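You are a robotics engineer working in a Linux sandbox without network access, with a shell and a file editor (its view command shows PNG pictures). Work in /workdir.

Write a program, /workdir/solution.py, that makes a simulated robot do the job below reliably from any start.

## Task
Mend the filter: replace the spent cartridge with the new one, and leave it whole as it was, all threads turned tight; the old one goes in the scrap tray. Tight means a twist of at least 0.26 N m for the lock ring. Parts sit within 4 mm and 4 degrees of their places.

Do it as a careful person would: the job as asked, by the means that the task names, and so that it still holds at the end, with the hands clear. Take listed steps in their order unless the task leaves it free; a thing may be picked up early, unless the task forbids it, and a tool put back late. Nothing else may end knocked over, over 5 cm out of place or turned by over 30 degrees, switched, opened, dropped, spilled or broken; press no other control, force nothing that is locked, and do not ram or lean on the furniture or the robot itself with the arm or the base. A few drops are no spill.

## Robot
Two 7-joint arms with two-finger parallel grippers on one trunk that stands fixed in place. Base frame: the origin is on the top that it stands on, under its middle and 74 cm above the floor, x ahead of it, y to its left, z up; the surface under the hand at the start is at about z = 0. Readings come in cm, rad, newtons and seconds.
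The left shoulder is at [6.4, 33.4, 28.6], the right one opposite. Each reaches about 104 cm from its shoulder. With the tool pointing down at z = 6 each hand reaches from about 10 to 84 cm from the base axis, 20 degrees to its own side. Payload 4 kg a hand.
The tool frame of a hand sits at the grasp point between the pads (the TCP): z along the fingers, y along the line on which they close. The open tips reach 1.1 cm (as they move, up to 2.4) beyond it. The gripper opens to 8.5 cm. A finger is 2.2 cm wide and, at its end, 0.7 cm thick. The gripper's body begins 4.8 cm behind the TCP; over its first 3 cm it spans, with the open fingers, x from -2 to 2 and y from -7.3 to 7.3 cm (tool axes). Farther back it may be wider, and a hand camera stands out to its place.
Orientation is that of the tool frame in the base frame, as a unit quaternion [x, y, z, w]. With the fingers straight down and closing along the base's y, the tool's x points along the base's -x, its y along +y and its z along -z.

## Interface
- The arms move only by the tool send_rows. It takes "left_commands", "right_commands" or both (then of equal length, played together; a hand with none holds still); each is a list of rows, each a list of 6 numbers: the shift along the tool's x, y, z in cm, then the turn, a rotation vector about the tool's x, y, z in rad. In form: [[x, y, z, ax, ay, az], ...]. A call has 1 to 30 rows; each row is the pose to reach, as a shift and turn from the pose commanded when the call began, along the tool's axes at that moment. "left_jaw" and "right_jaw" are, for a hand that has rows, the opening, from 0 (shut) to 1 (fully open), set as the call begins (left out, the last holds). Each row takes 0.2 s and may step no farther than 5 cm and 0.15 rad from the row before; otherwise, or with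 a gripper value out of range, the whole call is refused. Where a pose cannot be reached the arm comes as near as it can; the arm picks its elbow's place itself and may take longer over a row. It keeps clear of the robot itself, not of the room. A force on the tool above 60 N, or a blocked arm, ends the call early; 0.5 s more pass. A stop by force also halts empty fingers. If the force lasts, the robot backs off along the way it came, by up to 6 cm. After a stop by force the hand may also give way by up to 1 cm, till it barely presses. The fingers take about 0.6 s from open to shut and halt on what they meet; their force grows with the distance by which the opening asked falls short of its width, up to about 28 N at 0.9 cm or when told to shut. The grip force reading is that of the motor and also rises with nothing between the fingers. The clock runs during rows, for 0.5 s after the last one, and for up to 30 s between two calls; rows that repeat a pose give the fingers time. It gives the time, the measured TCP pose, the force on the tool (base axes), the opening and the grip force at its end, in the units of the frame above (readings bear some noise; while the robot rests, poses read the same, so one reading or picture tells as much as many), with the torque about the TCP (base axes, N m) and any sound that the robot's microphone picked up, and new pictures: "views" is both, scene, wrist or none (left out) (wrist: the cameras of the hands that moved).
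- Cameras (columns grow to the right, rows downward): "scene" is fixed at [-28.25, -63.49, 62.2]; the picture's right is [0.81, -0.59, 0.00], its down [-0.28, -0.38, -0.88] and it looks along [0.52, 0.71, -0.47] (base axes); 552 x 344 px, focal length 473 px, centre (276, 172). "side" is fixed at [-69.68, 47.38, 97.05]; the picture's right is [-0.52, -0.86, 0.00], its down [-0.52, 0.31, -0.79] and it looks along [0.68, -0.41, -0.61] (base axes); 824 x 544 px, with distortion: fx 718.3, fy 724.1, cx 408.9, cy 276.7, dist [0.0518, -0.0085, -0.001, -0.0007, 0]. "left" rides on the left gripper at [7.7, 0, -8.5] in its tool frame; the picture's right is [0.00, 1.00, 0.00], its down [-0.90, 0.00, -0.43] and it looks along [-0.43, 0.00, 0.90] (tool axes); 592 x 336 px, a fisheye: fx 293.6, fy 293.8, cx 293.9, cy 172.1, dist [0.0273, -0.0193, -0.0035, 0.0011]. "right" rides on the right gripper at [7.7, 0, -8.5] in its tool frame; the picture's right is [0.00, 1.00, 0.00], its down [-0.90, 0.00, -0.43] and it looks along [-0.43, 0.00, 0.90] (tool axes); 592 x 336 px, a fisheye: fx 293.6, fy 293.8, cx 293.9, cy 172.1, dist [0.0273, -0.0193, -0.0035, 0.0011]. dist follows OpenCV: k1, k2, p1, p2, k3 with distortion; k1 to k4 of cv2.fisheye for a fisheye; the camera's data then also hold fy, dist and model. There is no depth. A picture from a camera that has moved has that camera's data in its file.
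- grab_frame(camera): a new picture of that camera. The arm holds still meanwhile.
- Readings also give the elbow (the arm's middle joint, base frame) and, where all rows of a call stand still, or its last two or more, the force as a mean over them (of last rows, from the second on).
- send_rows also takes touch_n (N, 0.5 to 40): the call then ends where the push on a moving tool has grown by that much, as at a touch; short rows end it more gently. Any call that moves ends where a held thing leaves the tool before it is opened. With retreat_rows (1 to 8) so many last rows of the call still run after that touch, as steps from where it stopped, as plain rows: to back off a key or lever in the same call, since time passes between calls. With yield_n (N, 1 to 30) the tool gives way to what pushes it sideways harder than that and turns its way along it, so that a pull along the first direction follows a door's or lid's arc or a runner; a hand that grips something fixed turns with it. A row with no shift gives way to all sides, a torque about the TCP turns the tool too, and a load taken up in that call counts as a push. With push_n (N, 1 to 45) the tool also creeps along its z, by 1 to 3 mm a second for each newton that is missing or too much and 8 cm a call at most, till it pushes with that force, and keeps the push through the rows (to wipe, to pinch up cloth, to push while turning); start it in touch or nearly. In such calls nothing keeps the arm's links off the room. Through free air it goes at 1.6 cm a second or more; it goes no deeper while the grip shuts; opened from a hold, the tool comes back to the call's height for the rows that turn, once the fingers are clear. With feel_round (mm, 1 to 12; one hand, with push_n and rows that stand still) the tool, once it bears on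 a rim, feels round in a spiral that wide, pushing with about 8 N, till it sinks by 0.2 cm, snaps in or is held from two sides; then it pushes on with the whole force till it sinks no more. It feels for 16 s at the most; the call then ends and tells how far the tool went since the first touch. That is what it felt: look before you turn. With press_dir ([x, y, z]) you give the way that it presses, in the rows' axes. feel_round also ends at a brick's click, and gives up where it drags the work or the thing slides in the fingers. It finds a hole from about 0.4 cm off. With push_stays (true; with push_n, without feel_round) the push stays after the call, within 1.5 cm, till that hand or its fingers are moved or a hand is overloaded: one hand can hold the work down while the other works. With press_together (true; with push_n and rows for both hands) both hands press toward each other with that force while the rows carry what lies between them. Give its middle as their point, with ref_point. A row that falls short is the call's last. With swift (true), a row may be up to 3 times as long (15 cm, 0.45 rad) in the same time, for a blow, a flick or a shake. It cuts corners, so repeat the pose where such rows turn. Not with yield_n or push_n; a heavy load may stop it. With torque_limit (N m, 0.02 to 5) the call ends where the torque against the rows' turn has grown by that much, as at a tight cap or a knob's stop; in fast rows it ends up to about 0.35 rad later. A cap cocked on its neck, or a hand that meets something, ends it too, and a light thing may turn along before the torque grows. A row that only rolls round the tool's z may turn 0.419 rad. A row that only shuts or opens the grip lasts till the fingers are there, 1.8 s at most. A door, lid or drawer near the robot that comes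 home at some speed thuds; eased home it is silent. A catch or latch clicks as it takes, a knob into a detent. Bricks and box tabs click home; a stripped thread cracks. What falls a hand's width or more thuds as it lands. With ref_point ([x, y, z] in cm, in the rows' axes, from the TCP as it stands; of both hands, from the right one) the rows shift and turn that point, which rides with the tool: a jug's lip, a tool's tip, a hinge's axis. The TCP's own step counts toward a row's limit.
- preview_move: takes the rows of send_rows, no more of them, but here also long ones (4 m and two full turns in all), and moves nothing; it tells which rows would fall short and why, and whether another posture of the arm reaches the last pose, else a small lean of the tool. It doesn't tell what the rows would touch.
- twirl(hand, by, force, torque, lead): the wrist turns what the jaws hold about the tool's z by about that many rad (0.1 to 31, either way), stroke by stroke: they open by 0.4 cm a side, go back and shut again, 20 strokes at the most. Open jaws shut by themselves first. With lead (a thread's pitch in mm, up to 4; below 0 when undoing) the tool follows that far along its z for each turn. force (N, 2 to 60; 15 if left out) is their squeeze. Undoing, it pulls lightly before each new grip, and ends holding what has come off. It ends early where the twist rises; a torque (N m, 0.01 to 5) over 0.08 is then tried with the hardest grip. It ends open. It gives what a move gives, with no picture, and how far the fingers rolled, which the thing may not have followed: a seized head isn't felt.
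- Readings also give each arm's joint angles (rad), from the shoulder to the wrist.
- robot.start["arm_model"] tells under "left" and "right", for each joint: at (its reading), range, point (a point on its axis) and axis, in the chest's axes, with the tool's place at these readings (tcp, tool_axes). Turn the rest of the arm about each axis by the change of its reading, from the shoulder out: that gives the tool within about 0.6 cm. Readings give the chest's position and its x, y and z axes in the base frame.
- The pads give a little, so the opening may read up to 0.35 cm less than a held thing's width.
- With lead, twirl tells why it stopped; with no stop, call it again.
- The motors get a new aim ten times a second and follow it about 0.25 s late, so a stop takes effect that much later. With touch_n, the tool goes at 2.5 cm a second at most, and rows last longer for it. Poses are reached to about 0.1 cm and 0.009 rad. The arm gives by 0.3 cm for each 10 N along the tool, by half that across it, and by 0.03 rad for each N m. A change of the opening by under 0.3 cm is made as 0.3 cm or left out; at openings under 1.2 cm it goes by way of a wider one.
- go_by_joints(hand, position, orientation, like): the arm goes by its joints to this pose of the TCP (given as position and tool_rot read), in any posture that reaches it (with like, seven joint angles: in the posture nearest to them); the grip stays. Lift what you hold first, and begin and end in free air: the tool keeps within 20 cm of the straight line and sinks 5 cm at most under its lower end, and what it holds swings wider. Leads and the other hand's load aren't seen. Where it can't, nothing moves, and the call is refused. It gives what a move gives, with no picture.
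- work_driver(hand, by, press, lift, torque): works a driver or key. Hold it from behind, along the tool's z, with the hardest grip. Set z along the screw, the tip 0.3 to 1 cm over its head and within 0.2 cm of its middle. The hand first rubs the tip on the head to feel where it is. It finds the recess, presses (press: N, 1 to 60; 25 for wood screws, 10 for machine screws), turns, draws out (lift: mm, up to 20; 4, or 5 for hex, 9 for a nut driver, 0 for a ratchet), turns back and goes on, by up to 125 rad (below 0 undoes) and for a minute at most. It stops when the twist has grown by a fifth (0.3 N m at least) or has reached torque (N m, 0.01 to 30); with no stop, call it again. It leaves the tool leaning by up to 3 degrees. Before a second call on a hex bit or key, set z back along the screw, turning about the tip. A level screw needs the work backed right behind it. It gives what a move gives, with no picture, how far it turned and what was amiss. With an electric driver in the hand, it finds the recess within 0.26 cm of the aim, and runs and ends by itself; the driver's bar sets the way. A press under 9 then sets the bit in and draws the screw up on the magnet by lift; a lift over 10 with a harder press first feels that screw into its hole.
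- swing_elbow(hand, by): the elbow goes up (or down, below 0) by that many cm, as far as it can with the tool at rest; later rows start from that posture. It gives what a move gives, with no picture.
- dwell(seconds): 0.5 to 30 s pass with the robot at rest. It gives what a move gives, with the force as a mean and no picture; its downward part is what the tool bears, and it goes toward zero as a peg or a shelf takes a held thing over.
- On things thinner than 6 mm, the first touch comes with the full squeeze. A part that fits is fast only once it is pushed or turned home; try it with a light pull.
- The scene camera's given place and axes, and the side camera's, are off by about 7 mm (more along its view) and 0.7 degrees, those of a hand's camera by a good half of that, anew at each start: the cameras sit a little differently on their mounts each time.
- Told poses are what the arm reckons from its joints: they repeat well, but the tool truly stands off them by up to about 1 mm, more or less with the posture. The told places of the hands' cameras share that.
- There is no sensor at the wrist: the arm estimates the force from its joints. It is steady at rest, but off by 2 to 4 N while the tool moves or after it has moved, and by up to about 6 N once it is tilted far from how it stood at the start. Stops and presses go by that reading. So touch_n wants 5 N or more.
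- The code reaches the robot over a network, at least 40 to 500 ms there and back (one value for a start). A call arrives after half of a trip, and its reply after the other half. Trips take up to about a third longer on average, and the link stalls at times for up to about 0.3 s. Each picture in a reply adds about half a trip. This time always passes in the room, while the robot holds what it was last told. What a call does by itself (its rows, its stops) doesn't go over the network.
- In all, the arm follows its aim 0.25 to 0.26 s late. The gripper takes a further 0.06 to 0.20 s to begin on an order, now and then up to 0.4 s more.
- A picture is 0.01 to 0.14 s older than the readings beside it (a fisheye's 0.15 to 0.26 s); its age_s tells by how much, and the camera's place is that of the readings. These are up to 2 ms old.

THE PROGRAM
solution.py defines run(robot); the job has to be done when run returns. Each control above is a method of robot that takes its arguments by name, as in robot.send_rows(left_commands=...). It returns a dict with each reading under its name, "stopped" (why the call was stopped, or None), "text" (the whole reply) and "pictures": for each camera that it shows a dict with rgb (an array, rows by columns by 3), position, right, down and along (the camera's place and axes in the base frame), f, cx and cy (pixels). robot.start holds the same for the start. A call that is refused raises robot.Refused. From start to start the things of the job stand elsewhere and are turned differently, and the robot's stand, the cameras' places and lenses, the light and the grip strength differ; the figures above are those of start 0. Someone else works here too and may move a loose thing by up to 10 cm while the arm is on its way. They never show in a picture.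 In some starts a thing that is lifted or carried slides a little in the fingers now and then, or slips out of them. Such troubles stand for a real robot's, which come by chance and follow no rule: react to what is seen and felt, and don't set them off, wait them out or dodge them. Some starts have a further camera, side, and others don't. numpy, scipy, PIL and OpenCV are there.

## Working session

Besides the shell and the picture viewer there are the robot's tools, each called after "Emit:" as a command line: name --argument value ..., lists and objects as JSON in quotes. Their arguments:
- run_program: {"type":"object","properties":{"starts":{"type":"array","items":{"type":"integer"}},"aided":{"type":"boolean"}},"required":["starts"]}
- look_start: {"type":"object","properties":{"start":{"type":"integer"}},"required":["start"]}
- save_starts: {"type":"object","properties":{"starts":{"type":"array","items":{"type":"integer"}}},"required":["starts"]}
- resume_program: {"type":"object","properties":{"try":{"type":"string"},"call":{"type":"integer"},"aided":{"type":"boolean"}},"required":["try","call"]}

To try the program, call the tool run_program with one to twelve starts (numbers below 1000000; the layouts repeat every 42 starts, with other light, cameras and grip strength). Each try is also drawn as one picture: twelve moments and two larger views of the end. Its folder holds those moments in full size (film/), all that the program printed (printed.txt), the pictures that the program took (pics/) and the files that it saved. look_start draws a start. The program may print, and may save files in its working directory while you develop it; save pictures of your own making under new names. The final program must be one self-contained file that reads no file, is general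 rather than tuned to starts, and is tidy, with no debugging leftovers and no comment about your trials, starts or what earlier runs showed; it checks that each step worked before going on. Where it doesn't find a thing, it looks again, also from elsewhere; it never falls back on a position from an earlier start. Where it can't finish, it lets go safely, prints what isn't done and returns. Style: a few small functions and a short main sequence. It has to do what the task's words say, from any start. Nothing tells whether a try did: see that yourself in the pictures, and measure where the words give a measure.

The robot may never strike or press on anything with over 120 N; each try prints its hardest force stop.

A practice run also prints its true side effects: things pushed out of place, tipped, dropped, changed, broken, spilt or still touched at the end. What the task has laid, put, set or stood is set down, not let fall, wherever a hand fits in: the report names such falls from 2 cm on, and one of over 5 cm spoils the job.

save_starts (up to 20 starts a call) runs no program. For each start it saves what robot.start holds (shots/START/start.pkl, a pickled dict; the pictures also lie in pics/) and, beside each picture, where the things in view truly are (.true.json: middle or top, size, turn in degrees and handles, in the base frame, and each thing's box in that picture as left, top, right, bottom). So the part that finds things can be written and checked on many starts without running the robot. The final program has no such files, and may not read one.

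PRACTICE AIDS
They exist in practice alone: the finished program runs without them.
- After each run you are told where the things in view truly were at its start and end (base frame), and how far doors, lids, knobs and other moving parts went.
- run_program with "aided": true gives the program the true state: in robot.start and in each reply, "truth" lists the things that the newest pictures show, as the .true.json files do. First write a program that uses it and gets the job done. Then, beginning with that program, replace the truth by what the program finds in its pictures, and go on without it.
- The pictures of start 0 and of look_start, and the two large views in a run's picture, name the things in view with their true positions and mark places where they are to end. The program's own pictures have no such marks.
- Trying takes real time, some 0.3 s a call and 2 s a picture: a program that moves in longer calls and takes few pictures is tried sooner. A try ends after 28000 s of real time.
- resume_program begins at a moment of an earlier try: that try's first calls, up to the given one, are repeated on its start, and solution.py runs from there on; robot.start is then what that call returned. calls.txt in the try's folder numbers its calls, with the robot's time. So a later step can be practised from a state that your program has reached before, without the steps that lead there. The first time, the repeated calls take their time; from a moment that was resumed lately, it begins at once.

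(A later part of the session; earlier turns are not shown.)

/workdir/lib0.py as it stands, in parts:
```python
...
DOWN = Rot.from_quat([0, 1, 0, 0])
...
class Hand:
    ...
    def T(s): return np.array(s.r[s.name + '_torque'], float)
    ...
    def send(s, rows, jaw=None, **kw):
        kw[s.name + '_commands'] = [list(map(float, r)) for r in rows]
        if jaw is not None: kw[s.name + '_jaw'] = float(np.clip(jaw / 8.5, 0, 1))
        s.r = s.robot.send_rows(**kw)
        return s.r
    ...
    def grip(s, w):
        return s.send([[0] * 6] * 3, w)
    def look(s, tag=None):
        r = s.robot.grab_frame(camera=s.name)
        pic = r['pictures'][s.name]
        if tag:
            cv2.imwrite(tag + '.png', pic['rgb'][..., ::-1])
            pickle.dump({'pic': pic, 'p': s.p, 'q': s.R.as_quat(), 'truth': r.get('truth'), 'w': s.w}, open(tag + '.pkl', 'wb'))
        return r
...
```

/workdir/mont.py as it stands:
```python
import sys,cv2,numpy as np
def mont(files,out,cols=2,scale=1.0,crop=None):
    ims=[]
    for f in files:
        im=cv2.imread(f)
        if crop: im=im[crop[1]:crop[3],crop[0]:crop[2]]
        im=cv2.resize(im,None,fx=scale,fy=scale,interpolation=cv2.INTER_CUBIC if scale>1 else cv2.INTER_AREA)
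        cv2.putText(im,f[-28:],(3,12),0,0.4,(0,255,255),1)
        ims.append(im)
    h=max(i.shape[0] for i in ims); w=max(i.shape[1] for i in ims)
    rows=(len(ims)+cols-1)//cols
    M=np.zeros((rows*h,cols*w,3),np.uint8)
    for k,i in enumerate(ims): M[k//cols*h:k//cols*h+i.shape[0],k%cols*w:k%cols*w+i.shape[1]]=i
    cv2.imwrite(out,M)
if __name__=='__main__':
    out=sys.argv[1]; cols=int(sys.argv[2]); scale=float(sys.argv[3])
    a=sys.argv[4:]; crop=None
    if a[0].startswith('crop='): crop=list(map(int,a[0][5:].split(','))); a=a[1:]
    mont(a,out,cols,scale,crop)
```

Emit:
resume_program --try "006_start2" --call 30 --aided true

```text
start 2: the program ran to its end; ended at 143 s after 68 calls; force stops 0; side effects: wf body is still touched; wf ring is still touched; picture: runs/012_start2/film.png
truly, at the start (base frame, cm): new cartridge middle [18.5, -11.5, 4.3], turned -39.0 degrees; grit sieve middle [21.5, 3.0, 16.6], turned -90.0 degrees; filter lid middle [21.5, 3.0, 18.9], turned -90.0 degrees; scrap top [21.5, 19.5, 0.4], turned -90.0 degrees; leaflet middle [44.3, 1.8, 13.3], turned -81.0 degrees; water filter middle [20.0, 3.0, 8.6], turned -90.0 degrees; strainer basket middle [30.0, 44.5, 3.7], turned -90.0 degrees; leaflet middle [52.8, 57.0, 13.3], turned -90.0 degrees; pusher middle [33.0, 56.0, 4.5], turned -90.0 degrees
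truly, at the end (base frame, cm): new cartridge middle [18.5, -11.5, 4.3], turned -39.0 degrees; grit sieve middle [33.0, 32.1, 1.0], turned -90.0 degrees; filter lid middle [24.0, -24.9, 2.0], turned -90.0 degrees; lock ring middle [21.2, 3.2, 13.3], turned -118.0 degrees; spent cartridge middle [21.2, 3.2, 11.0], turned -99.0 degrees; scrap top [21.5, 19.5, 0.4], turned -90.0 degrees; water filter middle [19.7, 3.4, 8.6], turned -97.0 degrees; leaflet middle [44.3, 1.8, 13.3], turned -81.0 degrees; scrap tray middle [21.5, 19.5, 1.3], turned -90.0 degrees; strainer basket middle [30.0, 44.5, 3.7], turned -90.0 degrees; wiper frame middle [16.0, 44.5, 3.0], turned -90.0 degrees
.3 p [26.89, 9.25, 19.4] yaw -37.2 F [-0.6, 4.4, 18.2] T [-0.22, -0.05, 0.21] w 0.0 g 33.3 q7 2.635 
 right t 82.8 p [21.51, 2.98, 14.6] yaw 65.0 F [1.0, -0.7, 1.8] T [-0.14, -0.02, -0.15] w 5.88 g 41.2 q7 2.733 
[-90.0, -90.0]
64.01 Tz -0.20 Fz 1.1 z 14.60 [-0.9, 4.6, 20.2]  
62.67 Tz -0.11 Fz 3.0 z 14.60 [-0.9, 4.8, 20.7]  
61.85 Tz -0.09 Fz 2.0 z 14.60 [-0.9, 5.2, 21.3] [-93.0, -90.0] 
60.67 Tz -0.04 Fz 3.2 z 14.60 [-0.8, 5.2, 20.9]  
59.23 Tz -0.27 Fz 3.9 z 14.60 [-0.8, 4.3, 20.0]  
58.41 Tz -0.05 Fz -0.5 z 14.60 [-0.7, 5.3, 21.3] [-96.0, -90.0] 
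57.13 Tz -0.19 Fz 1.1 z 14.59 [-0.7, 4.6, 20.6]  
56.20 Tz 0.00 Fz 3.0 z 14.59 [-0.8, 5.5, 21.7]  
54.62 Tz -0.45 Fz 0.2 z 14.59 [-1.0, 4.1, 19.5] [-100.0, -90.0] 
53.74 Tz -0.37 Fz 2.5 z 14.59 [-0.4, 4.7, 21.7]  
52.57 Tz -0.16 Fz 0.7 z 14.59 [-0.7, 3.7, 18.1]  
51.44 Tz 0.06 Fz 1.0 z 14.58 [-0.9, 3.2, 18.8] [-103.0, -90.0] 
50.41 Tz -0.27 Fz 1.8 z 14.57 [-0.2, 2.4, 19.1]  
49.54 Tz 0.13 Fz 2.6 z 14.54 [1.1, 2.8, 22.3]  
48.41 Tz -0.34 Fz 1.6 z 14.53 [0.7, 1.3, 19.1] [-106.0, -91.0] 
47.54 Tz 0.62 Fz 2.0 z 14.54 [1.2, 2.9, 22.4]  
46.67 Tz 0.44 Fz 3.2 z 14.54 [1.8, 2.6, 21.9]  
45.64 Tz 0.59 Fz 2.1 z 14.54 [2.1, 3.0, 22.3] [-108.0, -93.0] 
44.05 Tz 0.42 Fz 1.7 z 14.54 [3.2, 2.3, 21.1]  
43.18 Tz 0.19 Fz 3.0 z 14.55 [3.3, 0.5, 18.6]  
41.94 Tz 0.25 Fz 0.5 z 14.55 [4.7, 0.8, 20.8] [-111.0, -95.0] 
40.96 Tz -0.07 Fz 2.0 z 14.54 [4.0, -3.9, 14.3]  
40.49 Tz 0.82 Fz 2.5 z 14.54 [4.1, -2.4, 16.8]  
39.26 Tz 0.62 Fz 2.1 z 14.54 [5.0, -0.7, 20.9] [-113.0, -96.0] 
38.43 Tz 0.87 Fz 1.7 z 14.54 [4.3, -0.9, 21.2]  
37.30 Tz 0.94 Fz 2.2 z 14.54 [4.6, -2.3, 22.2]  
36.36 Tz 0.70 Fz 1.6 z 14.55 [4.0, -4.4, 17.5] [-116.0, -97.0] 
35.02 Tz 0.97 Fz 0.0 z 14.56 [5.0, -2.4, 20.6]  
33.97 Tz 0.85 Fz 0.5 z 14.56 [4.7, -2.5, 20.9]  
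32.88 Tz 1.06 Fz 1.4 z 14.56 [4.9, -2.6, 20.9] [-116.0, -97.0] 
31.94 Tz 0.73 Fz 1.5 z 14.57 [4.4, -4.4, 17.7]  
30.49 Tz 1.11 Fz 3.2 z 14.57 [4.9, -2.6, 20.8]  
29.32 Tz 0.74 Fz 4.2 z 14.57 [4.2, -4.3, 18.2] [-117.0, -97.0] 
27.88 Tz 0.39 Fz 1.3 z 14.57 [4.3, -4.6, 17.0]  
26.71 Tz 0.46 Fz 2.1 z 14.57 [4.8, -4.0, 18.5]  
25.43 Tz 0.30 Fz 1.0 z 14.57 [4.6, -4.3, 17.8] [-118.0, -97.0] 
24.12 Tz 0.62 Fz 0.9 z 14.57 [4.9, -2.2, 21.2]  
22.96 Tz 0.26 Fz 0.9 z 14.58 [4.4, -4.6, 17.0]  
21.67 Tz 0.46 Fz 2.7 z 14.58 [5.0, -2.4, 20.4] [-118.0, -98.0] 
20.28 Tz 0.38 Fz 3.0 z 14.58 [5.0, -2.4, 20.5]  
19.00 Tz 0.58 Fz 3.2 z 14.59 [4.9, -2.1, 21.9]  
17.83 Tz 0.02 Fz 3.3 z 14.60 [4.3, -4.7, 16.8] [-118.0, -97.0]
```

```bash
cd /workdir/runs/012_start2; head -18 printed.txt | cut -c1-200; python3 ../../mont.py ../../v/a.png 3 1 a?.png film/11*
```

```text
 right t 70.9 p [21.5, 3.0, 14.59] yaw 64.9 F [0.5, -1.0, 1.1] T [-0.07, -0.02, -0.18] w 7.48 g 0.1 q7 2.733 
 left t 73.2 p [40.04, 29.97, 41.98] yaw 0.0 F [-0.4, 0.8, -0.3] T [-0.07, -0.16, 0.09] w 0.0 g 33.2 q7 2.597 
 left t 75.5 p [30.62, 13.92, 31.44] yaw -37.4 F [-1.0, 1.0, -0.6] T [-0.13, -0.21, 0.15] w 0.0 g 33.5 q7 2.758 
 left t 77.3 p [26.81, 9.24, 20.86] yaw -37.3 F [-0.1, 1.0, -0.8] T [-0.04, -0.19, 0.25] w 0.0 g 33.7 q7 2.641 
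 left t 79.5 p [26.87, 9.24, 19.42] yaw -37.3 F [0.0, 1.5, -0.1] T [-0.23, -0.25, 0.24] w 0.0 g 33.4 q7 2.634 stop
      ["stopped in row 8 (left hand): the force on the tool changed by as much as was asked; the commanded pose now lies on the row's line, as far along as the tool got"]
 left t 81.3 p [26.89, 9.25, 19.4] yaw -37.2 F [-0.6, 4.4, 18.2] T [-0.22, -0.05, 0.21] w 0.0 g 33.3 q7 2.635 
 right t 82.8 p [21.51, 2.98, 14.6] yaw 65.0 F [1.0, -0.7, 1.8] T [-0.14, -0.02, -0.15] w 5.88 g 41.2 q7 2.733 
[-90.0, -90.0]
64.01 Tz -0.20 Fz 1.1 z 14.60 [-0.9, 4.6, 20.2]  
62.67 Tz -0.11 Fz 3.0 z 14.60 [-0.9, 4.8, 20.7]  
61.85 Tz -0.09 Fz 2.0 z 14.60 [-0.9, 5.2, 21.3] [-93.0, -90.0] 
60.67 Tz -0.04 Fz 3.2 z 14.60 [-0.8, 5.2, 20.9]  
59.23 Tz -0.27 Fz 3.9 z 14.60 [-0.8, 4.3, 20.0]  
58.41 Tz -0.05 Fz -0.5 z 14.60 [-0.7, 5.3, 21.3] [-96.0, -90.0] 
57.13 Tz -0.19 Fz 1.1 z 14.59 [-0.7, 4.6, 20.6]  
56.20 Tz 0.00 Fz 3.0 z 14.59 [-0.8, 5.5, 21.7]  
54.62 Tz -0.45 Fz 0.2 z 14.59 [-1.0, 4.1, 19.5] [-100.0, -90.0] 
```

View /workdir/v/a.png

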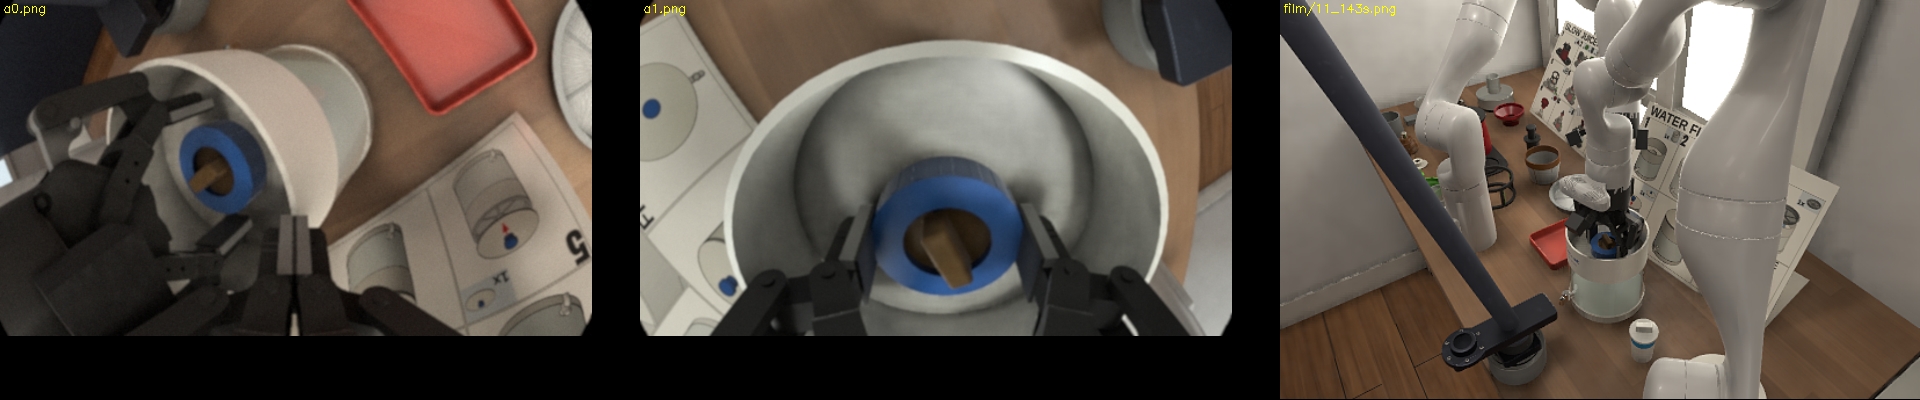

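```bash
cd /workdir; grep -n "" runs/012_start2/calls.txt | sed -n 30,45p; cat > e1.py <<'E'
def yaws(r):
    return [t['yaw'] for t in r['truth'] if t['name'] in ('lock ring', 'water filter')]
def run(robot):
    R = Hand(robot, 'right'); L = Hand(robot, 'left')
    def series(n=8):
        o = []
        for k in range(n):
            R.r = robot.dwell(seconds=0.5 + 0.13 * k); o.append((R.r['right_torque'][2], R.r['left_contact_force']))
        print('  Tz', [a for a, b in o], 'mean %.2f' % np.mean([a for a, b in o]), 'LF', np.mean([b for a, b in o], 0).round(1), np.std([b for a, b in o], 0).round(1))
    series(); print(R.r['text'])
    for k in range(9):
        R.send([[0, 0, 0, 0, 0, 0.02 * (i + 1)] for i in range(3)])
        print('%.2f Tz %.2f' % ((R.R * DOWN.inv()).as_euler('zyx', degrees=True)[0], R.T[2]), yaws(R.look()))
        series()
    R.grip(7); series(); print(yaws(R.look()))
E
cat lib0.py e1.py > solution.py
```

```text
30:30 66.7 s send_rows
31:31 68.4 s send_rows
32:32 70.9 s send_rows
33:33 73.2 s send_rows
34:34 75.5 s send_rows
35:35 77.3 s send_rows
36:36 79.5 s send_rows
37:37 79.7 s grab_frame
38:38 81.3 s send_rows
39:39 82.8 s send_rows
40:40 83.0 s grab_frame
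41:41 85.2 s send_rows
42:42 86.5 s send_rows
43:43 87.8 s send_rows
44:44 88.0 s grab_frame
45:45 89.4 s send_rows
```

Emit:
resume_program --try "012_start2" --call 40 --aided true

```text
start 2: the program ran to its end; ended at 246 s after 108 calls; force stops 0; side effects: wf body is still touched; picture: runs/013_start2/film.png
truly, at the start (base frame, cm): new cartridge middle [18.5, -11.5, 4.3], turned -39.0 degrees; grit sieve middle [21.5, 3.0, 16.6], turned -90.0 degrees; filter lid middle [21.5, 3.0, 18.9], turned -90.0 degrees; scrap top [21.5, 19.5, 0.4], turned -90.0 degrees; leaflet middle [44.3, 1.8, 13.3], turned -81.0 degrees; water filter middle [20.0, 3.0, 8.6], turned -90.0 degrees; strainer basket middle [30.0, 44.5, 3.7], turned -90.0 degrees; leaflet middle [52.8, 57.0, 13.3], turned -90.0 degrees; pusher middle [33.0, 56.0, 4.5], turned -90.0 degrees
truly, at the end (base frame, cm): new cartridge middle [18.5, -11.5, 4.3], turned -39.0 degrees; grit sieve middle [33.0, 32.1, 1.0], turned -90.0 degrees; filter lid middle [24.0, -24.9, 2.0], turned -90.0 degrees; lock ring middle [21.3, 3.2, 13.3], turned -117.0 degrees; spent cartridge middle [21.3, 3.2, 11.0], turned -98.0 degrees; scrap top [21.5, 19.5, 0.4], turned -90.0 degrees; water filter middle [19.8, 3.4, 8.6], turned -97.0 degrees; leaflet middle [44.3, 1.8, 13.3], turned -81.0 degrees; scrap tray middle [21.5, 19.5, 1.3], turned -90.0 degrees; strainer basket middle [30.0, 44.5, 3.7], turned -90.0 degrees; wiper frame middle [16.0, 44.5, 3.0], turned -90.0 degrees
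  Tz [-0.16, -0.13, -0.13, -0.13, -0.16, -0.13, -0.15, -0.15] mean -0.14 LF [-0.8  4.9 20.9] [0.1 0.2 0.5]
time: 96.2
left_position: [26.88, 9.24, 19.41]
left_tool_rot: [0.334, 0.916, -0.208, -0.075]
left_contact_force: [-0.7, 5.2, 21.4]
left_mean force: [-0.82, 4.95, 20.96]
left_still pressing with: 20
left_torque: [-0.22, -0.02, 0.21]
left_width: 0.0
left_finger_force: 33.7
left_joint angles: [-0.515, 0.794, -1.527, 2.082, 0.457, 0.932, 2.637]
left_elbow: [31.21, 48.61, 58.51]
right_position: [21.5, 2.97, 14.57]
right_tool_rot: [-0.537, 0.843, 0.001, 0.0]
right_contact_force: [0.8, -0.8, 1.5]
right_mean force: [0.9, -0.74, 1.43]
right_torque: [-0.11, -0.01, -0.15]
right_width: 5.88
right_finger_force: 41.5
right_joint angles: [0.686, 0.494, -0.656, 1.915, 0.387, 0.862, 2.733]
right_elbow: [21.6, -21.09, 65.8]
chest position: [-0.02, -0.01, 28.6]
chest axes: [[1.0, 0.0, 0.0002], [0.0, 1.0, 0.0001], [-0.0002, -0.0001, 1.0]]
61.49 Tz 0.04 [-93.0, -90.0]
  Tz [0.05, -0.25, -0.21, 0.08, 0.07, 0.13, -0.06, 0.14] mean -0.01 LF [-0.7  5.3 21.7] [0.2 0.9 1.4]
58.41 Tz -0.08 [-97.0, -90.0]
  Tz [0.13, -0.36, -0.06, 0.13, -0.35, -0.13, 0.16, -0.33] mean -0.10 LF [-0.6  4.8 20.7] [0.1 0.6 0.9]
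54.92 Tz -0.43 [-100.0, -90.0]
  Tz [-0.46, -0.48, -0.56, 0.43, -0.44, -0.44, -0.48, 0.2] mean -0.28 LF [-0.3  4.5 19.6] [0.2 0.7 1.3]
51.85 Tz 0.67 [-103.0, -90.0]
  Tz [0.65, 0.16, -0.12, -0.5, -0.37, -0.15, 0.09, 0.09] mean -0.02 LF [-1.4  5.1 21. ] [0.6 0.7 1.2]
48.92 Tz 0.77 [-105.0, -91.0]
  Tz [0.14, 0.33, 0.42, 0.12, -0.12, 0.24, -0.1, 0.3] mean 0.17 LF [-1.6  4.9 20.8] [0.4 0.3 0.5]
45.64 Tz 0.38 [-108.0, -93.0]
  Tz [-0.04, 0.13, -0.6, 0.88, 0.04, 0.11, -0.52, 0.47] mean 0.06 LF [ 3.4  3.3 20.8] [0.7 1.1 2.5]
42.56 Tz 0.32 [-111.0, -94.0]
  Tz [-0.05, 0.81, -0.23, -0.26, 0.05, -0.36, 0.56, 0.85] mean 0.17 LF [ 3.   0.5 20.1] [0.5 0.9 2.2]
39.51 Tz 1.29 [-113.0, -95.0]
  Tz [0.79, 0.86, 0.73, -0.17, 0.55, 0.05, 0.36, -0.24] mean 0.37 LF [ 4.2 -0.4 21. ] [0.4 1.3 2.9]
36.36 Tz 0.71 [-116.0, -97.0]
  Tz [0.45, 0.4, 0.17, 0.18, 0.77, 0.11, 0.62, 0.59] mean 0.41 LF [ 4.5 -0.6 19.1] [0.6 1.3 2. ]
  Tz [-0.18, -0.18, -0.17, -0.17, -0.18, -0.17, -0.17, -0.18] mean -0.17 LF [ 4. -1. 19.] [0.1 0.1 0. ]
[-117.0, -97.0]
```

```bash
cd /workdir/runs/013_start2; head -26 printed.txt | cut -c1-200
```

```text
  Tz [-0.16, -0.13, -0.13, -0.13, -0.16, -0.13, -0.15, -0.15] mean -0.14 LF [-0.8  4.9 20.9] [0.1 0.2 0.5]
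time: 96.2
left_position: [26.88, 9.24, 19.41]
left_tool_rot: [0.334, 0.916, -0.208, -0.075]
left_contact_force: [-0.7, 5.2, 21.4]
left_mean force: [-0.82, 4.95, 20.96]
left_still pressing with: 20
left_torque: [-0.22, -0.02, 0.21]
left_width: 0.0
left_finger_force: 33.7
left_joint angles: [-0.515, 0.794, -1.527, 2.082, 0.457, 0.932, 2.637]
left_elbow: [31.21, 48.61, 58.51]
right_position: [21.5, 2.97, 14.57]
right_tool_rot: [-0.537, 0.843, 0.001, 0.0]
right_contact_force: [0.8, -0.8, 1.5]
right_mean force: [0.9, -0.74, 1.43]
right_torque: [-0.11, -0.01, -0.15]
right_width: 5.88
right_finger_force: 41.5
right_joint angles: [0.686, 0.494, -0.656, 1.915, 0.387, 0.862, 2.733]
right_elbow: [21.6, -21.09, 65.8]
chest position: [-0.02, -0.01, 28.6]
chest axes: [[1.0, 0.0, 0.0002], [0.0, 1.0, 0.0001], [-0.0002, -0.0001, 1.0]]
61.49 Tz 0.04 [-93.0, -90.0]
  Tz [0.05, -0.25, -0.21, 0.08, 0.07, 0.13, -0.06, 0.14] mean -0.01 LF [-0.7  5.3 21.7] [0.2 0.9 1.4]
58.41 Tz -0.08 [-97.0, -90.0]
```

```bash
cd /workdir
cat > motion.py <<'E'
import cv2
import numpy as np
from scipy import ndimage
from scipy.optimize import least_squares
from scipy.spatial.transform import Rotation as Rot

UP = np.array([0.0, 0.0, 1.0])
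DOWN = Rot.from_quat([0, 1, 0, 0])


class Trouble(Exception):
    """A step did not work."""


def at(xy, z):
    return np.array([xy[0], xy[1], z], float)


def heading(degrees):
    return np.array([np.cos(np.radians(degrees)), np.sin(np.radians(degrees)), 0.0])


def wrap(angle, period=360.0):
    return (angle + period / 2) % period - period / 2


def tool_rotation(yaw, lean):
    """Fingers down, turned by yaw (degrees) about the vertical, then leant by a rotation vector."""
    return Rot.from_rotvec(lean) * Rot.from_euler('z', yaw, degrees=True) * DOWN


def lean_of(axis):
    """The rotation vector that takes the vertical to this axis."""
    side = np.cross(UP, axis)
    return side * np.arctan2(np.linalg.norm(side), axis[2]) / max(np.linalg.norm(side), 1e-9)


class Hand:
    """One arm, moved in the base frame. Both hands share the newest readings."""

    def __init__(self, robot, name, readings):
        self.robot, self.name, self.readings = robot, name, readings
        self.side = 1 if name == 'left' else -1
        arm = robot.start['arm_model'][name]
        self.shoulder = np.add(robot.start['chest position'], arm['point'][1])
        self.mount = np.zeros(6)

    def read(self, what):
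        return np.array(self.readings[self.name + '_' + what], float)

    @property
    def position(self):
        return self.read('position')

    @property
    def rotation(self):
        return Rot.from_quat(self.read('tool_rot'))

    @property
    def width(self):
        return float(self.read('width'))

    @property
    def lean(self):
        return lean_of(-self.rotation.apply(UP))

    @property
    def yaw(self):
        """The turn about the vertical, counted on past a half turn as the wrist joint has it."""
        x = (Rot.from_rotvec(-self.lean) * self.rotation).apply([-1, 0, 0])
        rough = self.side * np.degrees(1.7 - self.read('joint angles')[6])
        return rough + wrap(np.degrees(np.arctan2(x[1], x[0])) - rough)

    def call(self, method, **options):
        self.readings.update(getattr(self.robot, method)(**options))
        return self.readings['stopped']

    def send(self, rows, jaw=None, **options):
        options[self.name + '_commands'] = np.array(rows, float).tolist()
        if jaw is not None:
            options[self.name + '_jaw'] = min(jaw / 8.5, 1.0)
        return self.call('send_rows', **options)

    def rows_to(self, poses):
        back = self.rotation.inv()
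        return [np.r_[back.apply(p - self.position), (back * tool_rotation(yaw, lean)).as_rotvec()]
                for p, yaw, lean in poses]

    def move(self, position=None, yaw=None, lean=(0, 0, 0), step=3.0, jaw=None, **options):
        """Goes straight to a pose; gives the reason if it was stopped on the way."""
        start = np.r_[self.position, self.yaw, self.lean]
        end = np.r_[start[:3] if position is None else position, start[3] if yaw is None else yaw, lean]
        way = end - start
        turn = np.radians(abs(way[3])) + np.linalg.norm(way[4:])
        count = int(max(np.linalg.norm(way[:3]) / step, turn / 0.13)) + 1
        poses = [start + way * (i + 1) / count for i in range(count)]
        for first in range(0, count, 22):
            part = poses[first:first + 22]
            rows = self.rows_to([(p[:3], p[3], p[4:]) for p in part + part[-1:] * 2])
            stop = self.send(rows, jaw, **options)
            if stop or np.linalg.norm(self.position - part[-1][:3]) > 1.0:
                return stop or 'out of reach'
        return None

    def grip(self, width):
        self.send([[0] * 6] * 3, width)
E
cat > dbg.py <<'E'
import pickle
_N = [0]
def snap(hand, tag):
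    r = hand.robot.grab_frame(camera=hand.name)
    pic = dict(r['pictures'][hand.name]); rgb = pic.pop('rgb')
    _N[0] += 1
    name = 'v%03d_%s_%s' % (_N[0], hand.name, tag)
    pickle.dump({'pic': pic, 'png': cv2.imencode('.png', rgb)[1], 'p': hand.position, 'q': hand.rotation.as_quat(), 'yaw': hand.yaw, 'truth': r.get('truth'), 'w': hand.width, 'hand': hand.name, 'mount': hand.mount}, open(name + '.pkl', 'wb'))
    return r
def log(h, tag=''):
    r = h.readings
    extra = [l[:110] for l in r['text'].split('\n') if not l.startswith(('time', 'left_', 'right_', 'chest')) and 'joints allow' not in l]
    print(tag, h.name, 't', r['time'], 'p', h.position, 'yaw %.1f' % h.yaw, 'F', h.read('contact_force'), 'w', h.width, 'q7', h.read('joint angles')[6], extra or '')
def thing(r, name):
    for t in r.get('truth') or []:
        if t['name'] == name: return t
E
cat > e1.py <<'E'
def park(h):
    s = h.move(at([38, h.side * 42], 44), h.side * 60)
    if s: log(h, 'PARK ' + s)
def run(robot):
    rd = dict(robot.start)
    R, L = Hand(robot, 'right', rd), Hand(robot, 'left', rd)
    c = np.array(thing(robot.start, 'filter lid')['centre'][:2])
    for h in (L, R):
        h.move(at(h.position, 44)); park(h)
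    for h in (R, L):
        s = h.move([20, h.side * 17, 42], 0, (0, 0.44, 0), jaw=8.5)
        if s: log(h, s)
        snap(h, 'survey')
        for z, yaw in ((36, 10), (25, 10), (25, 100), (25, 190), (36, 190)):
            s = h.move(at(c, z), h.side * yaw)
            if s: log(h, s)
            snap(h, 'cal')
        park(h)
    if abs(c[0] - 21.5) < 1:
        print(robot.preview_move(right_commands=[list(r) for r in R.rows_to([(np.array([20, -25, 30.]), -60, (0, 0, 0)), (np.array([20, -25, 3.]), -60, (0, 0, 0))])]))
        print(robot.preview_move(right_commands=[list(r) for r in R.rows_to([(np.array([30, -15, 30.]), -60, (0, 0, 0)), (np.array([30, -15, 3.]), -60, (0, 0, 0))])]))
E
cat motion.py dbg.py e1.py > solution.py
```

```text
(no output)
```

Emit:
run_program --starts '[25,28,29,7,5,16]' --aided true

```text
start 25: the program ran to its end; ended at 59 s after 30 calls; force stops 0; side effects: none; picture: runs/014_start25/film.png
truly, at the start (base frame, cm): new cartridge middle [10.3, -13.4, 4.3], turned 87.0 degrees; grit sieve middle [16.5, 3.0, 16.6], turned -90.0 degrees; filter lid middle [16.5, 3.0, 18.9], turned -90.0 degrees; scrap top [16.5, 19.5, 0.4], turned -90.0 degrees; leaflet middle [35.8, -4.2, 13.3], turned -92.0 degrees; water filter middle [15.0, 3.0, 8.6], turned -90.0 degrees; scrap tray middle [16.5, 19.5, 1.3], turned -90.0 degrees
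truly, at the end (base frame, cm): new cartridge middle [10.3, -13.4, 4.3], turned 87.0 degrees; grit sieve middle [16.5, 3.0, 16.6], turned -90.0 degrees; filter lid middle [16.5, 3.0, 18.9], turned -90.0 degrees; scrap top [16.5, 19.5, 0.4], turned -90.0 degrees; juice bottle middle [31.5, -46.5, 6.4], turned -90.0 degrees; leaflet middle [47.9, 57.0, 13.3], turned -90.0 degrees; juice bottle middle [31.5, -55.0, 6.4], turned -90.0 degrees; juice bottle middle [23.5, -46.5, 6.4], turned -90.0 degrees; strainer basket middle [25.0, 44.5, 3.7], turned -90.0 degrees; juice bottle middle [23.5, -55.0, 6.4], turned -90.0 degrees; pusher middle [28.0, 56.0, 4.5], turned -90.0 degrees; juice bottle middle [15.5, -46.5, 6.4], turned -90.0 degrees

start 28: the program ran to its end; ended at 55 s after 30 calls; force stops 0; side effects: none; picture: runs/014_start28/film.png
truly, at the start (base frame, cm): new cartridge middle [1.0, -23.2, 4.3], turned 32.0 degrees; grit sieve middle [16.5, 3.0, 16.6], turned -90.0 degrees; filter lid middle [16.5, 3.0, 18.9], turned -90.0 degrees; scrap top [16.5, 19.5, 0.4], turned -90.0 degrees; leaflet middle [45.2, 4.2, 13.3], turned -92.0 degrees; leaflet middle [47.8, 57.0, 13.3], turned -90.0 degrees; water filter middle [15.0, 3.0, 8.6], turned -90.0 degrees; strainer basket middle [25.0, 44.5, 3.7], turned -90.0 degrees
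truly, at the end (base frame, cm): new cartridge middle [1.0, -23.2, 4.3], turned 32.0 degrees; grit sieve middle [16.5, 3.0, 16.6], turned -90.0 degrees; filter lid middle [16.5, 3.0, 18.9], turned -90.0 degrees; scrap top [16.5, 19.5, 0.4], turned -90.0 degrees; juice bottle middle [31.5, -46.5, 6.4], turned -90.0 degrees; leaflet middle [47.8, 57.0, 13.3], turned -90.0 degrees; juice bottle middle [31.5, -55.0, 6.4], turned -90.0 degrees; juice bottle middle [23.5, -46.5, 6.4], turned -90.0 degrees; strainer basket middle [25.0, 44.5, 3.7], turned -90.0 degrees; juice bottle middle [23.5, -55.0, 6.4], turned -90.0 degrees; pusher middle [28.0, 56.0, 4.5], turned -90.0 degrees; juice bottle middle [15.5, -46.5, 6.4], turned -90.0 degrees

start 29: the program ran to its end; ended at 59 s after 33 calls; force stops 0; side effects: none; picture: runs/014_start29/film.png
truly, at the start (base frame, cm): new cartridge middle [7.2, -8.9, 4.3], turned -166.0 degrees; grit sieve middle [21.5, 3.0, 16.6], turned -90.0 degrees; filter lid middle [21.5, 3.0, 18.9], turned -90.0 degrees; scrap top [21.5, 19.5, 0.4], turned -90.0 degrees; leaflet middle [46.8, -1.1, 13.3], turned -82.0 degrees; strainer basket middle [30.0, 44.5, 3.7], turned -90.0 degrees; scrap tray middle [21.5, 19.5, 1.3], turned -90.0 degrees; wiper frame middle [16.0, 44.5, 3.0], turned -90.0 degrees; water filter middle [20.0, 3.0, 8.6], turned -90.0 degrees; pusher middle [33.0, 56.0, 4.5], turned -90.0 degrees; leaflet middle [52.8, 57.0, 13.3], turned -90.0 degrees
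truly, at the end (base frame, cm): new cartridge middle [7.2, -8.9, 4.3], turned -166.0 degrees; grit sieve middle [21.5, 3.0, 16.6], turned -90.0 degrees; filter lid middle [21.5, 3.0, 18.9], turned -90.0 degrees; scrap top [21.5, 19.5, 0.4], turned -90.0 degrees; juice bottle middle [36.5, -46.5, 6.4], turned -90.0 degrees; juice bottle middle [28.5, -46.5, 6.4], turned -90.0 degrees; juice bottle middle [36.5, -55.0, 6.4], turned -90.0 degrees; leaflet middle [52.8, 57.0, 13.3], turned -90.0 degrees; strainer basket middle [30.0, 44.5, 3.7], turned -90.0 degrees; juice bottle middle [28.5, -55.0, 6.4], turned -90.0 degrees; juice bottle middle [20.5, -46.5, 6.4], turned -90.0 degrees; pusher middle [33.0, 56.0, 4.5], turned -90.0 degrees; juice bottle middle [20.5, -55.0, 6.4], turned -90.0 degrees
0, 'tilt': 0, 'foot_top_z': [0.0, 26.5]}, {'name': 'strainer basket', 'centre': [30.0, 44.5, 3.7], 'size': [9.0, 8.8, 7.3], 'yaw': -90.0, 'tilt': 0, 'foot_top_z': [0.0, 7.3]}, {'name': 'juice bottle', 'centre': [28.5, -55.0, 6.4], 'size': [4.8, 4.8, 12.8], 'yaw': -90.0, 'tilt': 0, 'foot_top_z': [0.0, 12.8]}, {'name': 'juice bottle', 'centre': [20.5, -46.5, 6.4], 'size': [4.8, 4.8, 12.8], 'yaw': -90.0, 'tilt': 0, 'foot_top_z': [0.0, 12.8]}, {'name': 'pusher', 'centre': [33.0, 56.0, 4.5], 'size': [4.7, 4.7, 9.0], 'yaw': -90.0, 'tilt': 0, 'foot_top_z': [0.0, 9.0]}, {'name': 'juice bottle', 'centre': [20.5, -55.0, 6.4], 'size': [4.8, 4.8, 12.8], 'yaw': -90.0, 'tilt': 0, 'foot_top_z': [0.0, 12.8]}], 'pictures': {}}
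{'stopped': None, 'text': 'every row is in reach', 'every row is in reach': '', 'truth': [{'name': 'new cartridge', 'centre': [7.2, -8.9, 4.3], 'size': [4.9, 4.9, 8.6], 'yaw': -166.0, 'tilt': 0, 'foot_top_z': [0.0, 8.6]}, {'name': 'grit sieve', 'centre': [21.5, 3.0, 16.6], 'size': [14.8, 14.8, 2.0], 'yaw': -90.0, 'tilt': 0, 'foot_top_z': [15.6, 17.6]}, {'name': 'filter lid', 'centre': [21.5, 3.0, 18.9], 'size': [14.8, 14.8, 4.0], 'yaw': -90.0, 'tilt': 0, 'foot_top_z': [16.9, 20.9]}, {'name': 'scrap', 'top': [21.5, 19.5, 0.4], 'size': [10.4, 12.4], 'yaw': -90.0}, {'name': 'juice bottle', 'centre': [36.5, -46.5, 6.4], 'size': [4.8, 4.8, 12.8], 'yaw': -90.0, 'tilt': 0, 'foot_top_z': [0.0, 12.8]}, {'name': 'juice bottle', 'centre': [28.5, -46.5, 6.4], 'size': [4.8, 4.8, 12.8], 'yaw': -90.0, 'tilt': 0, 'foot_top_z': [0.0, 12.8]}, {'name': 'juice bottle', 'centre': [36.5, -55.0, 6.4], 'size': [4.8, 4.8, 12.8], 'yaw': -90.0, 'tilt': 0, 'foot_top_z': [0.0, 12.8]}, {'name': 'leaflet', 'centre': [52.8, 57.0, 13.3], 'size': [42.0, 19.3, 26.5], 'yaw': -90.0, 'tilt': 0, 'foot_top_z': [0.0, 26.5]}, {'name': 'strainer basket', 'centre': [30.0, 44.5, 3.7], 'size': [9.0, 8.8, 7.3], 'yaw': -90.0, 'tilt': 0, 'foot_top_z': [0.0, 7.3]}, {'name': 'juice bottle', 'centre': [28.5, -55.0, 6.4], 'size': [4.8, 4.8, 12.8], 'yaw': -90.0, 'tilt': 0, 'foot_top_z': [0.0, 12.8]}, {'name': 'juice bottle', 'centre': [20.5, -46.5, 6.4], 'size': [4.8, 4.8, 12.8], 'yaw': -90.0, 'tilt': 0, 'foot_top_z': [0.0, 12.8]}, {'name': 'pusher', 'centre': [33.0, 56.0, 4.5], 'size': [4.7, 4.7, 9.0], 'yaw': -90.0, 'tilt': 0, 'foot_top_z': [0.0, 9.0]}, {'name': 'juice bottle', 'centre': [20.5, -55.0, 6.4], 'size': [4.8, 4.8, 12.8], 'yaw': -90.0, 'tilt': 0, 'foot_top_z': [0.0, 12.8]}], 'pictures': {}}

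start 7: the program ran to its end; ended at 53 s after 30 calls; force stops 0; side effects: none; picture: runs/014_start7/film.png
truly, at the start (base frame, cm): new cartridge middle [4.4, -23.2, 4.3], turned -86.0 degrees; grit sieve middle [16.5, 3.0, 16.6], turned -90.0 degrees; filter lid middle [16.5, 3.0, 18.9], turned -90.0 degrees; scrap top [16.5, 19.5, 0.4], turned -90.0 degrees; leaflet middle [41.8, -9.8, 13.3], turned -100.0 degrees; water filter middle [15.0, 3.0, 8.6], turned -90.0 degrees; scrap tray middle [16.5, 19.5, 1.3], turned -90.0 degrees
truly, at the end (base frame, cm): new cartridge middle [4.4, -23.2, 4.3], turned -86.0 degrees; grit sieve middle [16.5, 3.0, 16.6], turned -90.0 degrees; filter lid middle [16.5, 3.0, 18.9], turned -90.0 degrees; scrap top [16.5, 19.5, 0.4], turned -90.0 degrees; juice bottle middle [31.5, -46.5, 6.4], turned -90.0 degrees; leaflet middle [47.8, 57.0, 13.3], turned -90.0 degrees; juice bottle middle [31.5, -55.0, 6.4], turned -90.0 degrees; juice bottle middle [23.5, -46.5, 6.4], turned -90.0 degrees; strainer basket middle [25.0, 44.5, 3.7], turned -90.0 degrees; juice bottle middle [23.5, -55.0, 6.4], turned -90.0 degrees; pusher middle [28.0, 56.0, 4.5], turned -90.0 degrees; juice bottle middle [15.5, -46.5, 6.4], turned -90.0 degrees

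start 5: the program ran to its end; ended at 53 s after 30 calls; force stops 0; side effects: none; picture: runs/014_start5/film.png
truly, at the start (base frame, cm): new cartridge middle [1.3, -12.5, 4.3], turned 99.0 degrees; grit sieve middle [16.5, 3.0, 16.6], turned -90.0 degrees; filter lid middle [16.5, 3.0, 18.9], turned -90.0 degrees; scrap top [16.5, 19.5, 0.4], turned -90.0 degrees; leaflet middle [38.6, -10.0, 13.3], turned -89.0 degrees; water filter middle [15.0, 3.0, 8.6], turned -90.0 degrees; scrap tray middle [16.5, 19.5, 1.3], turned -90.0 degrees; strainer basket middle [25.0, 44.5, 3.7], turned -90.0 degrees
truly, at the end (base frame, cm): new cartridge middle [1.3, -12.5, 4.3], turned 99.0 degrees; grit sieve middle [16.5, 3.0, 16.6], turned -90.0 degrees; filter lid middle [16.5, 3.0, 18.9], turned -90.0 degrees; scrap top [16.5, 19.5, 0.4], turned -90.0 degrees; juice bottle middle [31.5, -46.5, 6.4], turned -90.0 degrees; leaflet middle [47.9, 57.0, 13.3], turned -90.0 degrees; juice bottle middle [31.5, -55.0, 6.4], turned -90.0 degrees; juice bottle middle [23.5, -46.5, 6.4], turned -90.0 degrees; juice bottle middle [23.5, -55.0, 6.4], turned -90.0 degrees; strainer basket middle [25.0, 44.5, 3.7], turned -90.0 degrees; pusher middle [28.0, 56.0, 4.5], turned -90.0 degrees; juice bottle middle [15.5, -46.5, 6.4], turned -90.0 degrees

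start 16: the program ran to its end; ended at 62 s after 30 calls; force stops 0; side effects: none; picture: runs/014_start16/film.png
truly, at the start (base frame, cm): new cartridge middle [23.1, -14.9, 4.3], turned -19.0 degrees; grit sieve middle [16.5, 3.0, 16.6], turned -90.0 degrees; filter lid middle [16.5, 3.0, 18.9], turned -90.0 degrees; scrap top [16.5, 19.5, 0.4], turned -90.0 degrees; leaflet middle [40.0, -15.2, 13.3], turned -94.0 degrees; water filter middle [15.0, 3.0, 8.6], turned -90.0 degrees; scrap tray middle [16.5, 19.5, 1.3], turned -90.0 degrees; strainer basket middle [25.0, 44.5, 3.7], turned -90.0 degrees
truly, at the end (base frame, cm): new cartridge middle [23.1, -14.9, 4.3], turned -19.0 degrees; grit sieve middle [16.5, 3.0, 16.6], turned -90.0 degrees; filter lid middle [16.5, 3.0, 18.9], turned -90.0 degrees; scrap top [16.5, 19.5, 0.4], turned -90.0 degrees; juice bottle middle [31.5, -46.5, 6.4], turned -90.0 degrees; leaflet middle [47.9, 57.0, 13.3], turned -90.0 degrees; juice bottle middle [31.5, -55.0, 6.4], turned -90.0 degrees; juice bottle middle [23.5, -46.5, 6.4], turned -90.0 degrees; strainer basket middle [25.0, 44.5, 3.7], turned -90.0 degrees; juice bottle middle [23.5, -55.0, 6.4], turned -90.0 degrees; pusher middle [28.0, 56.0, 4.5], turned -90.0 degrees; juice bottle middle [15.5, -46.5, 6.4], turned -90.0 degrees; leaflet middle [40.0, -15.2, 13.3], turned -94.0 degrees
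```

```bash
cd /workdir; ls runs
```

```text
004_start2
005_start2
006_start2
007_start2
008_start2
009_start2
010_start2
011_start2
012_start2
013_start2
014_start16
014_start25
014_start28
014_start29
014_start5
014_start7
```

```bash
cd /workdir; cat > vision.py <<'E'


class View:
    """A picture of a hand's fisheye camera, with the correction found for that camera's mount."""

    def __init__(self, picture, mount=np.zeros(6)):
        self.picture = picture
        self.rgb = picture['rgb'].astype(np.float32)
        self.focal = np.array([picture['f'], picture.get('fy', picture['f'])])
        self.middle = np.array([picture['cx'], picture['cy']])
        self.dist = np.array(picture['dist'], float)
        self.set_mount(mount)

    def set_mount(self, mount):
        told = np.array([self.picture[k] for k in ('right', 'down', 'along')]).T
        self.axes = told @ Rot.from_rotvec(mount[3:]).as_matrix()
        self.eye = self.picture['position'] + told @ mount[:3]

    def bend(self, angle):
        return angle * (1 + sum(k * angle ** (2 * i + 2) for i, k in enumerate(self.dist)))

    def pixels(self, points):
        local = (np.asarray(points, float) - self.eye) @ self.axes
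        radius = np.maximum(np.linalg.norm(local[..., :2], axis=-1), 1e-9)
        angle = np.arctan2(radius, local[..., 2])
        bent = np.where(angle < 1.3, self.bend(angle), 9.0)
        return local[..., :2] * (bent / radius)[..., None] * self.focal + self.middle

    def rays(self, pixels):
        flat = (np.asarray(pixels, float) - self.middle) / self.focal
        bent = np.maximum(np.linalg.norm(flat, axis=-1), 1e-9)
        angles = np.linspace(0, 1.3, 400)
        angle = np.interp(bent, self.bend(angles), angles)
        local = np.concatenate([flat * (np.sin(angle) / bent)[..., None], np.cos(angle)[..., None]], -1)
        return local @ self.axes.T

    def on_level(self, pixels, z):
        rays = self.rays(pixels)
        return self.eye + rays * ((z - self.eye[2]) / np.minimum(rays[..., 2], -1e-3))[..., None]

    def sample(self, points, image=None):
        """The picture (or an image made from it) at a 2-d array of points; NaN outside of it."""
        px = self.pixels(points).astype(np.float32)
        image = self.rgb if image is None else image.astype(np.float32)
        return cv2.remap(image, px, None, cv2.INTER_LINEAR, borderValue=(np.nan,) * 3)
E
cat > load.py <<'E'
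import pickle, glob, cv2, numpy as np
def load(f):
    d = pickle.load(open(f, 'rb'))
    d['pic']['rgb'] = cv2.imdecode(d['png'], 1)
    d['T'] = {t['name']: t for t in d['truth'] or []}
    d['f'] = f
    return d
def save(path, ims, cols):
    h = max(i.shape[0] for i in ims); w = max(i.shape[1] for i in ims)
    M = np.zeros(((len(ims) + cols - 1) // cols * h, cols * w, 3), np.uint8)
    for k, i in enumerate(ims):
        i = np.nan_to_num(i).clip(0, 255).astype(np.uint8)
        if i.ndim == 2: i = np.dstack([i] * 3)
        M[k // cols * h:k // cols * h + i.shape[0], k % cols * w:k % cols * w + i.shape[1]] = i
    cv2.imwrite(path, M[..., ::-1])
E
cat runs/014_start{5,7,16,25,28}/printed.txt; head -c 900 runs/014_start29/printed.txt; cat motion.py vision.py > core.py
python3 - <<'E'
from load import *; from core import *
ims=[]
for s in (25,28,29,7,5,16):
    for f in sorted(glob.glob(f'runs/014_start{s}/v*survey.pkl')):
        ims.append(load(f)['pic']['rgb'])
save('v/a.png',ims,3)
E
```

```text
{'stopped': None, 'text': 'right hand would fall short: row 2 (row 2: joint 4 at its end (1 is at the shoulder); short by 13.2 cm and 0.0 rad; no clear posture reaches the last pose from here; it does with the tool turned by [-0.14, 0.227, 0.0] rad about the base axes)', 'right hand would fall short': 'row 2 (row 2: joint 4 at its end (1 is at the shoulder); short by 13.2 cm and 0.0 rad; no clear posture reaches the last pose from here; it does with the tool turned by [-0.14, 0.227, 0.0] rad about the base axes)', 'truth': [{'name': 'new cartridge', 'centre': [7.2, -8.9, 4.3], 'size': [4.9, 4.9, 8.6], 'yaw': -166.0, 'tilt': 0, 'foot_top_z': [0.0, 8.6]}, {'name': 'grit sieve', 'centre': [21.5, 3.0, 16.6], 'size': [14.8, 14.8, 2.0], 'yaw': -90.0, 'tilt': 0, 'foot_top_z':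 [15.6, 17.6]}, {'name': 'filter lid', 'centre': [21.5, 3.0, 18.9], 'size': [14.8, 14.8, 4.0], 'yaw': -90.0, 'tilt': 0, '
```

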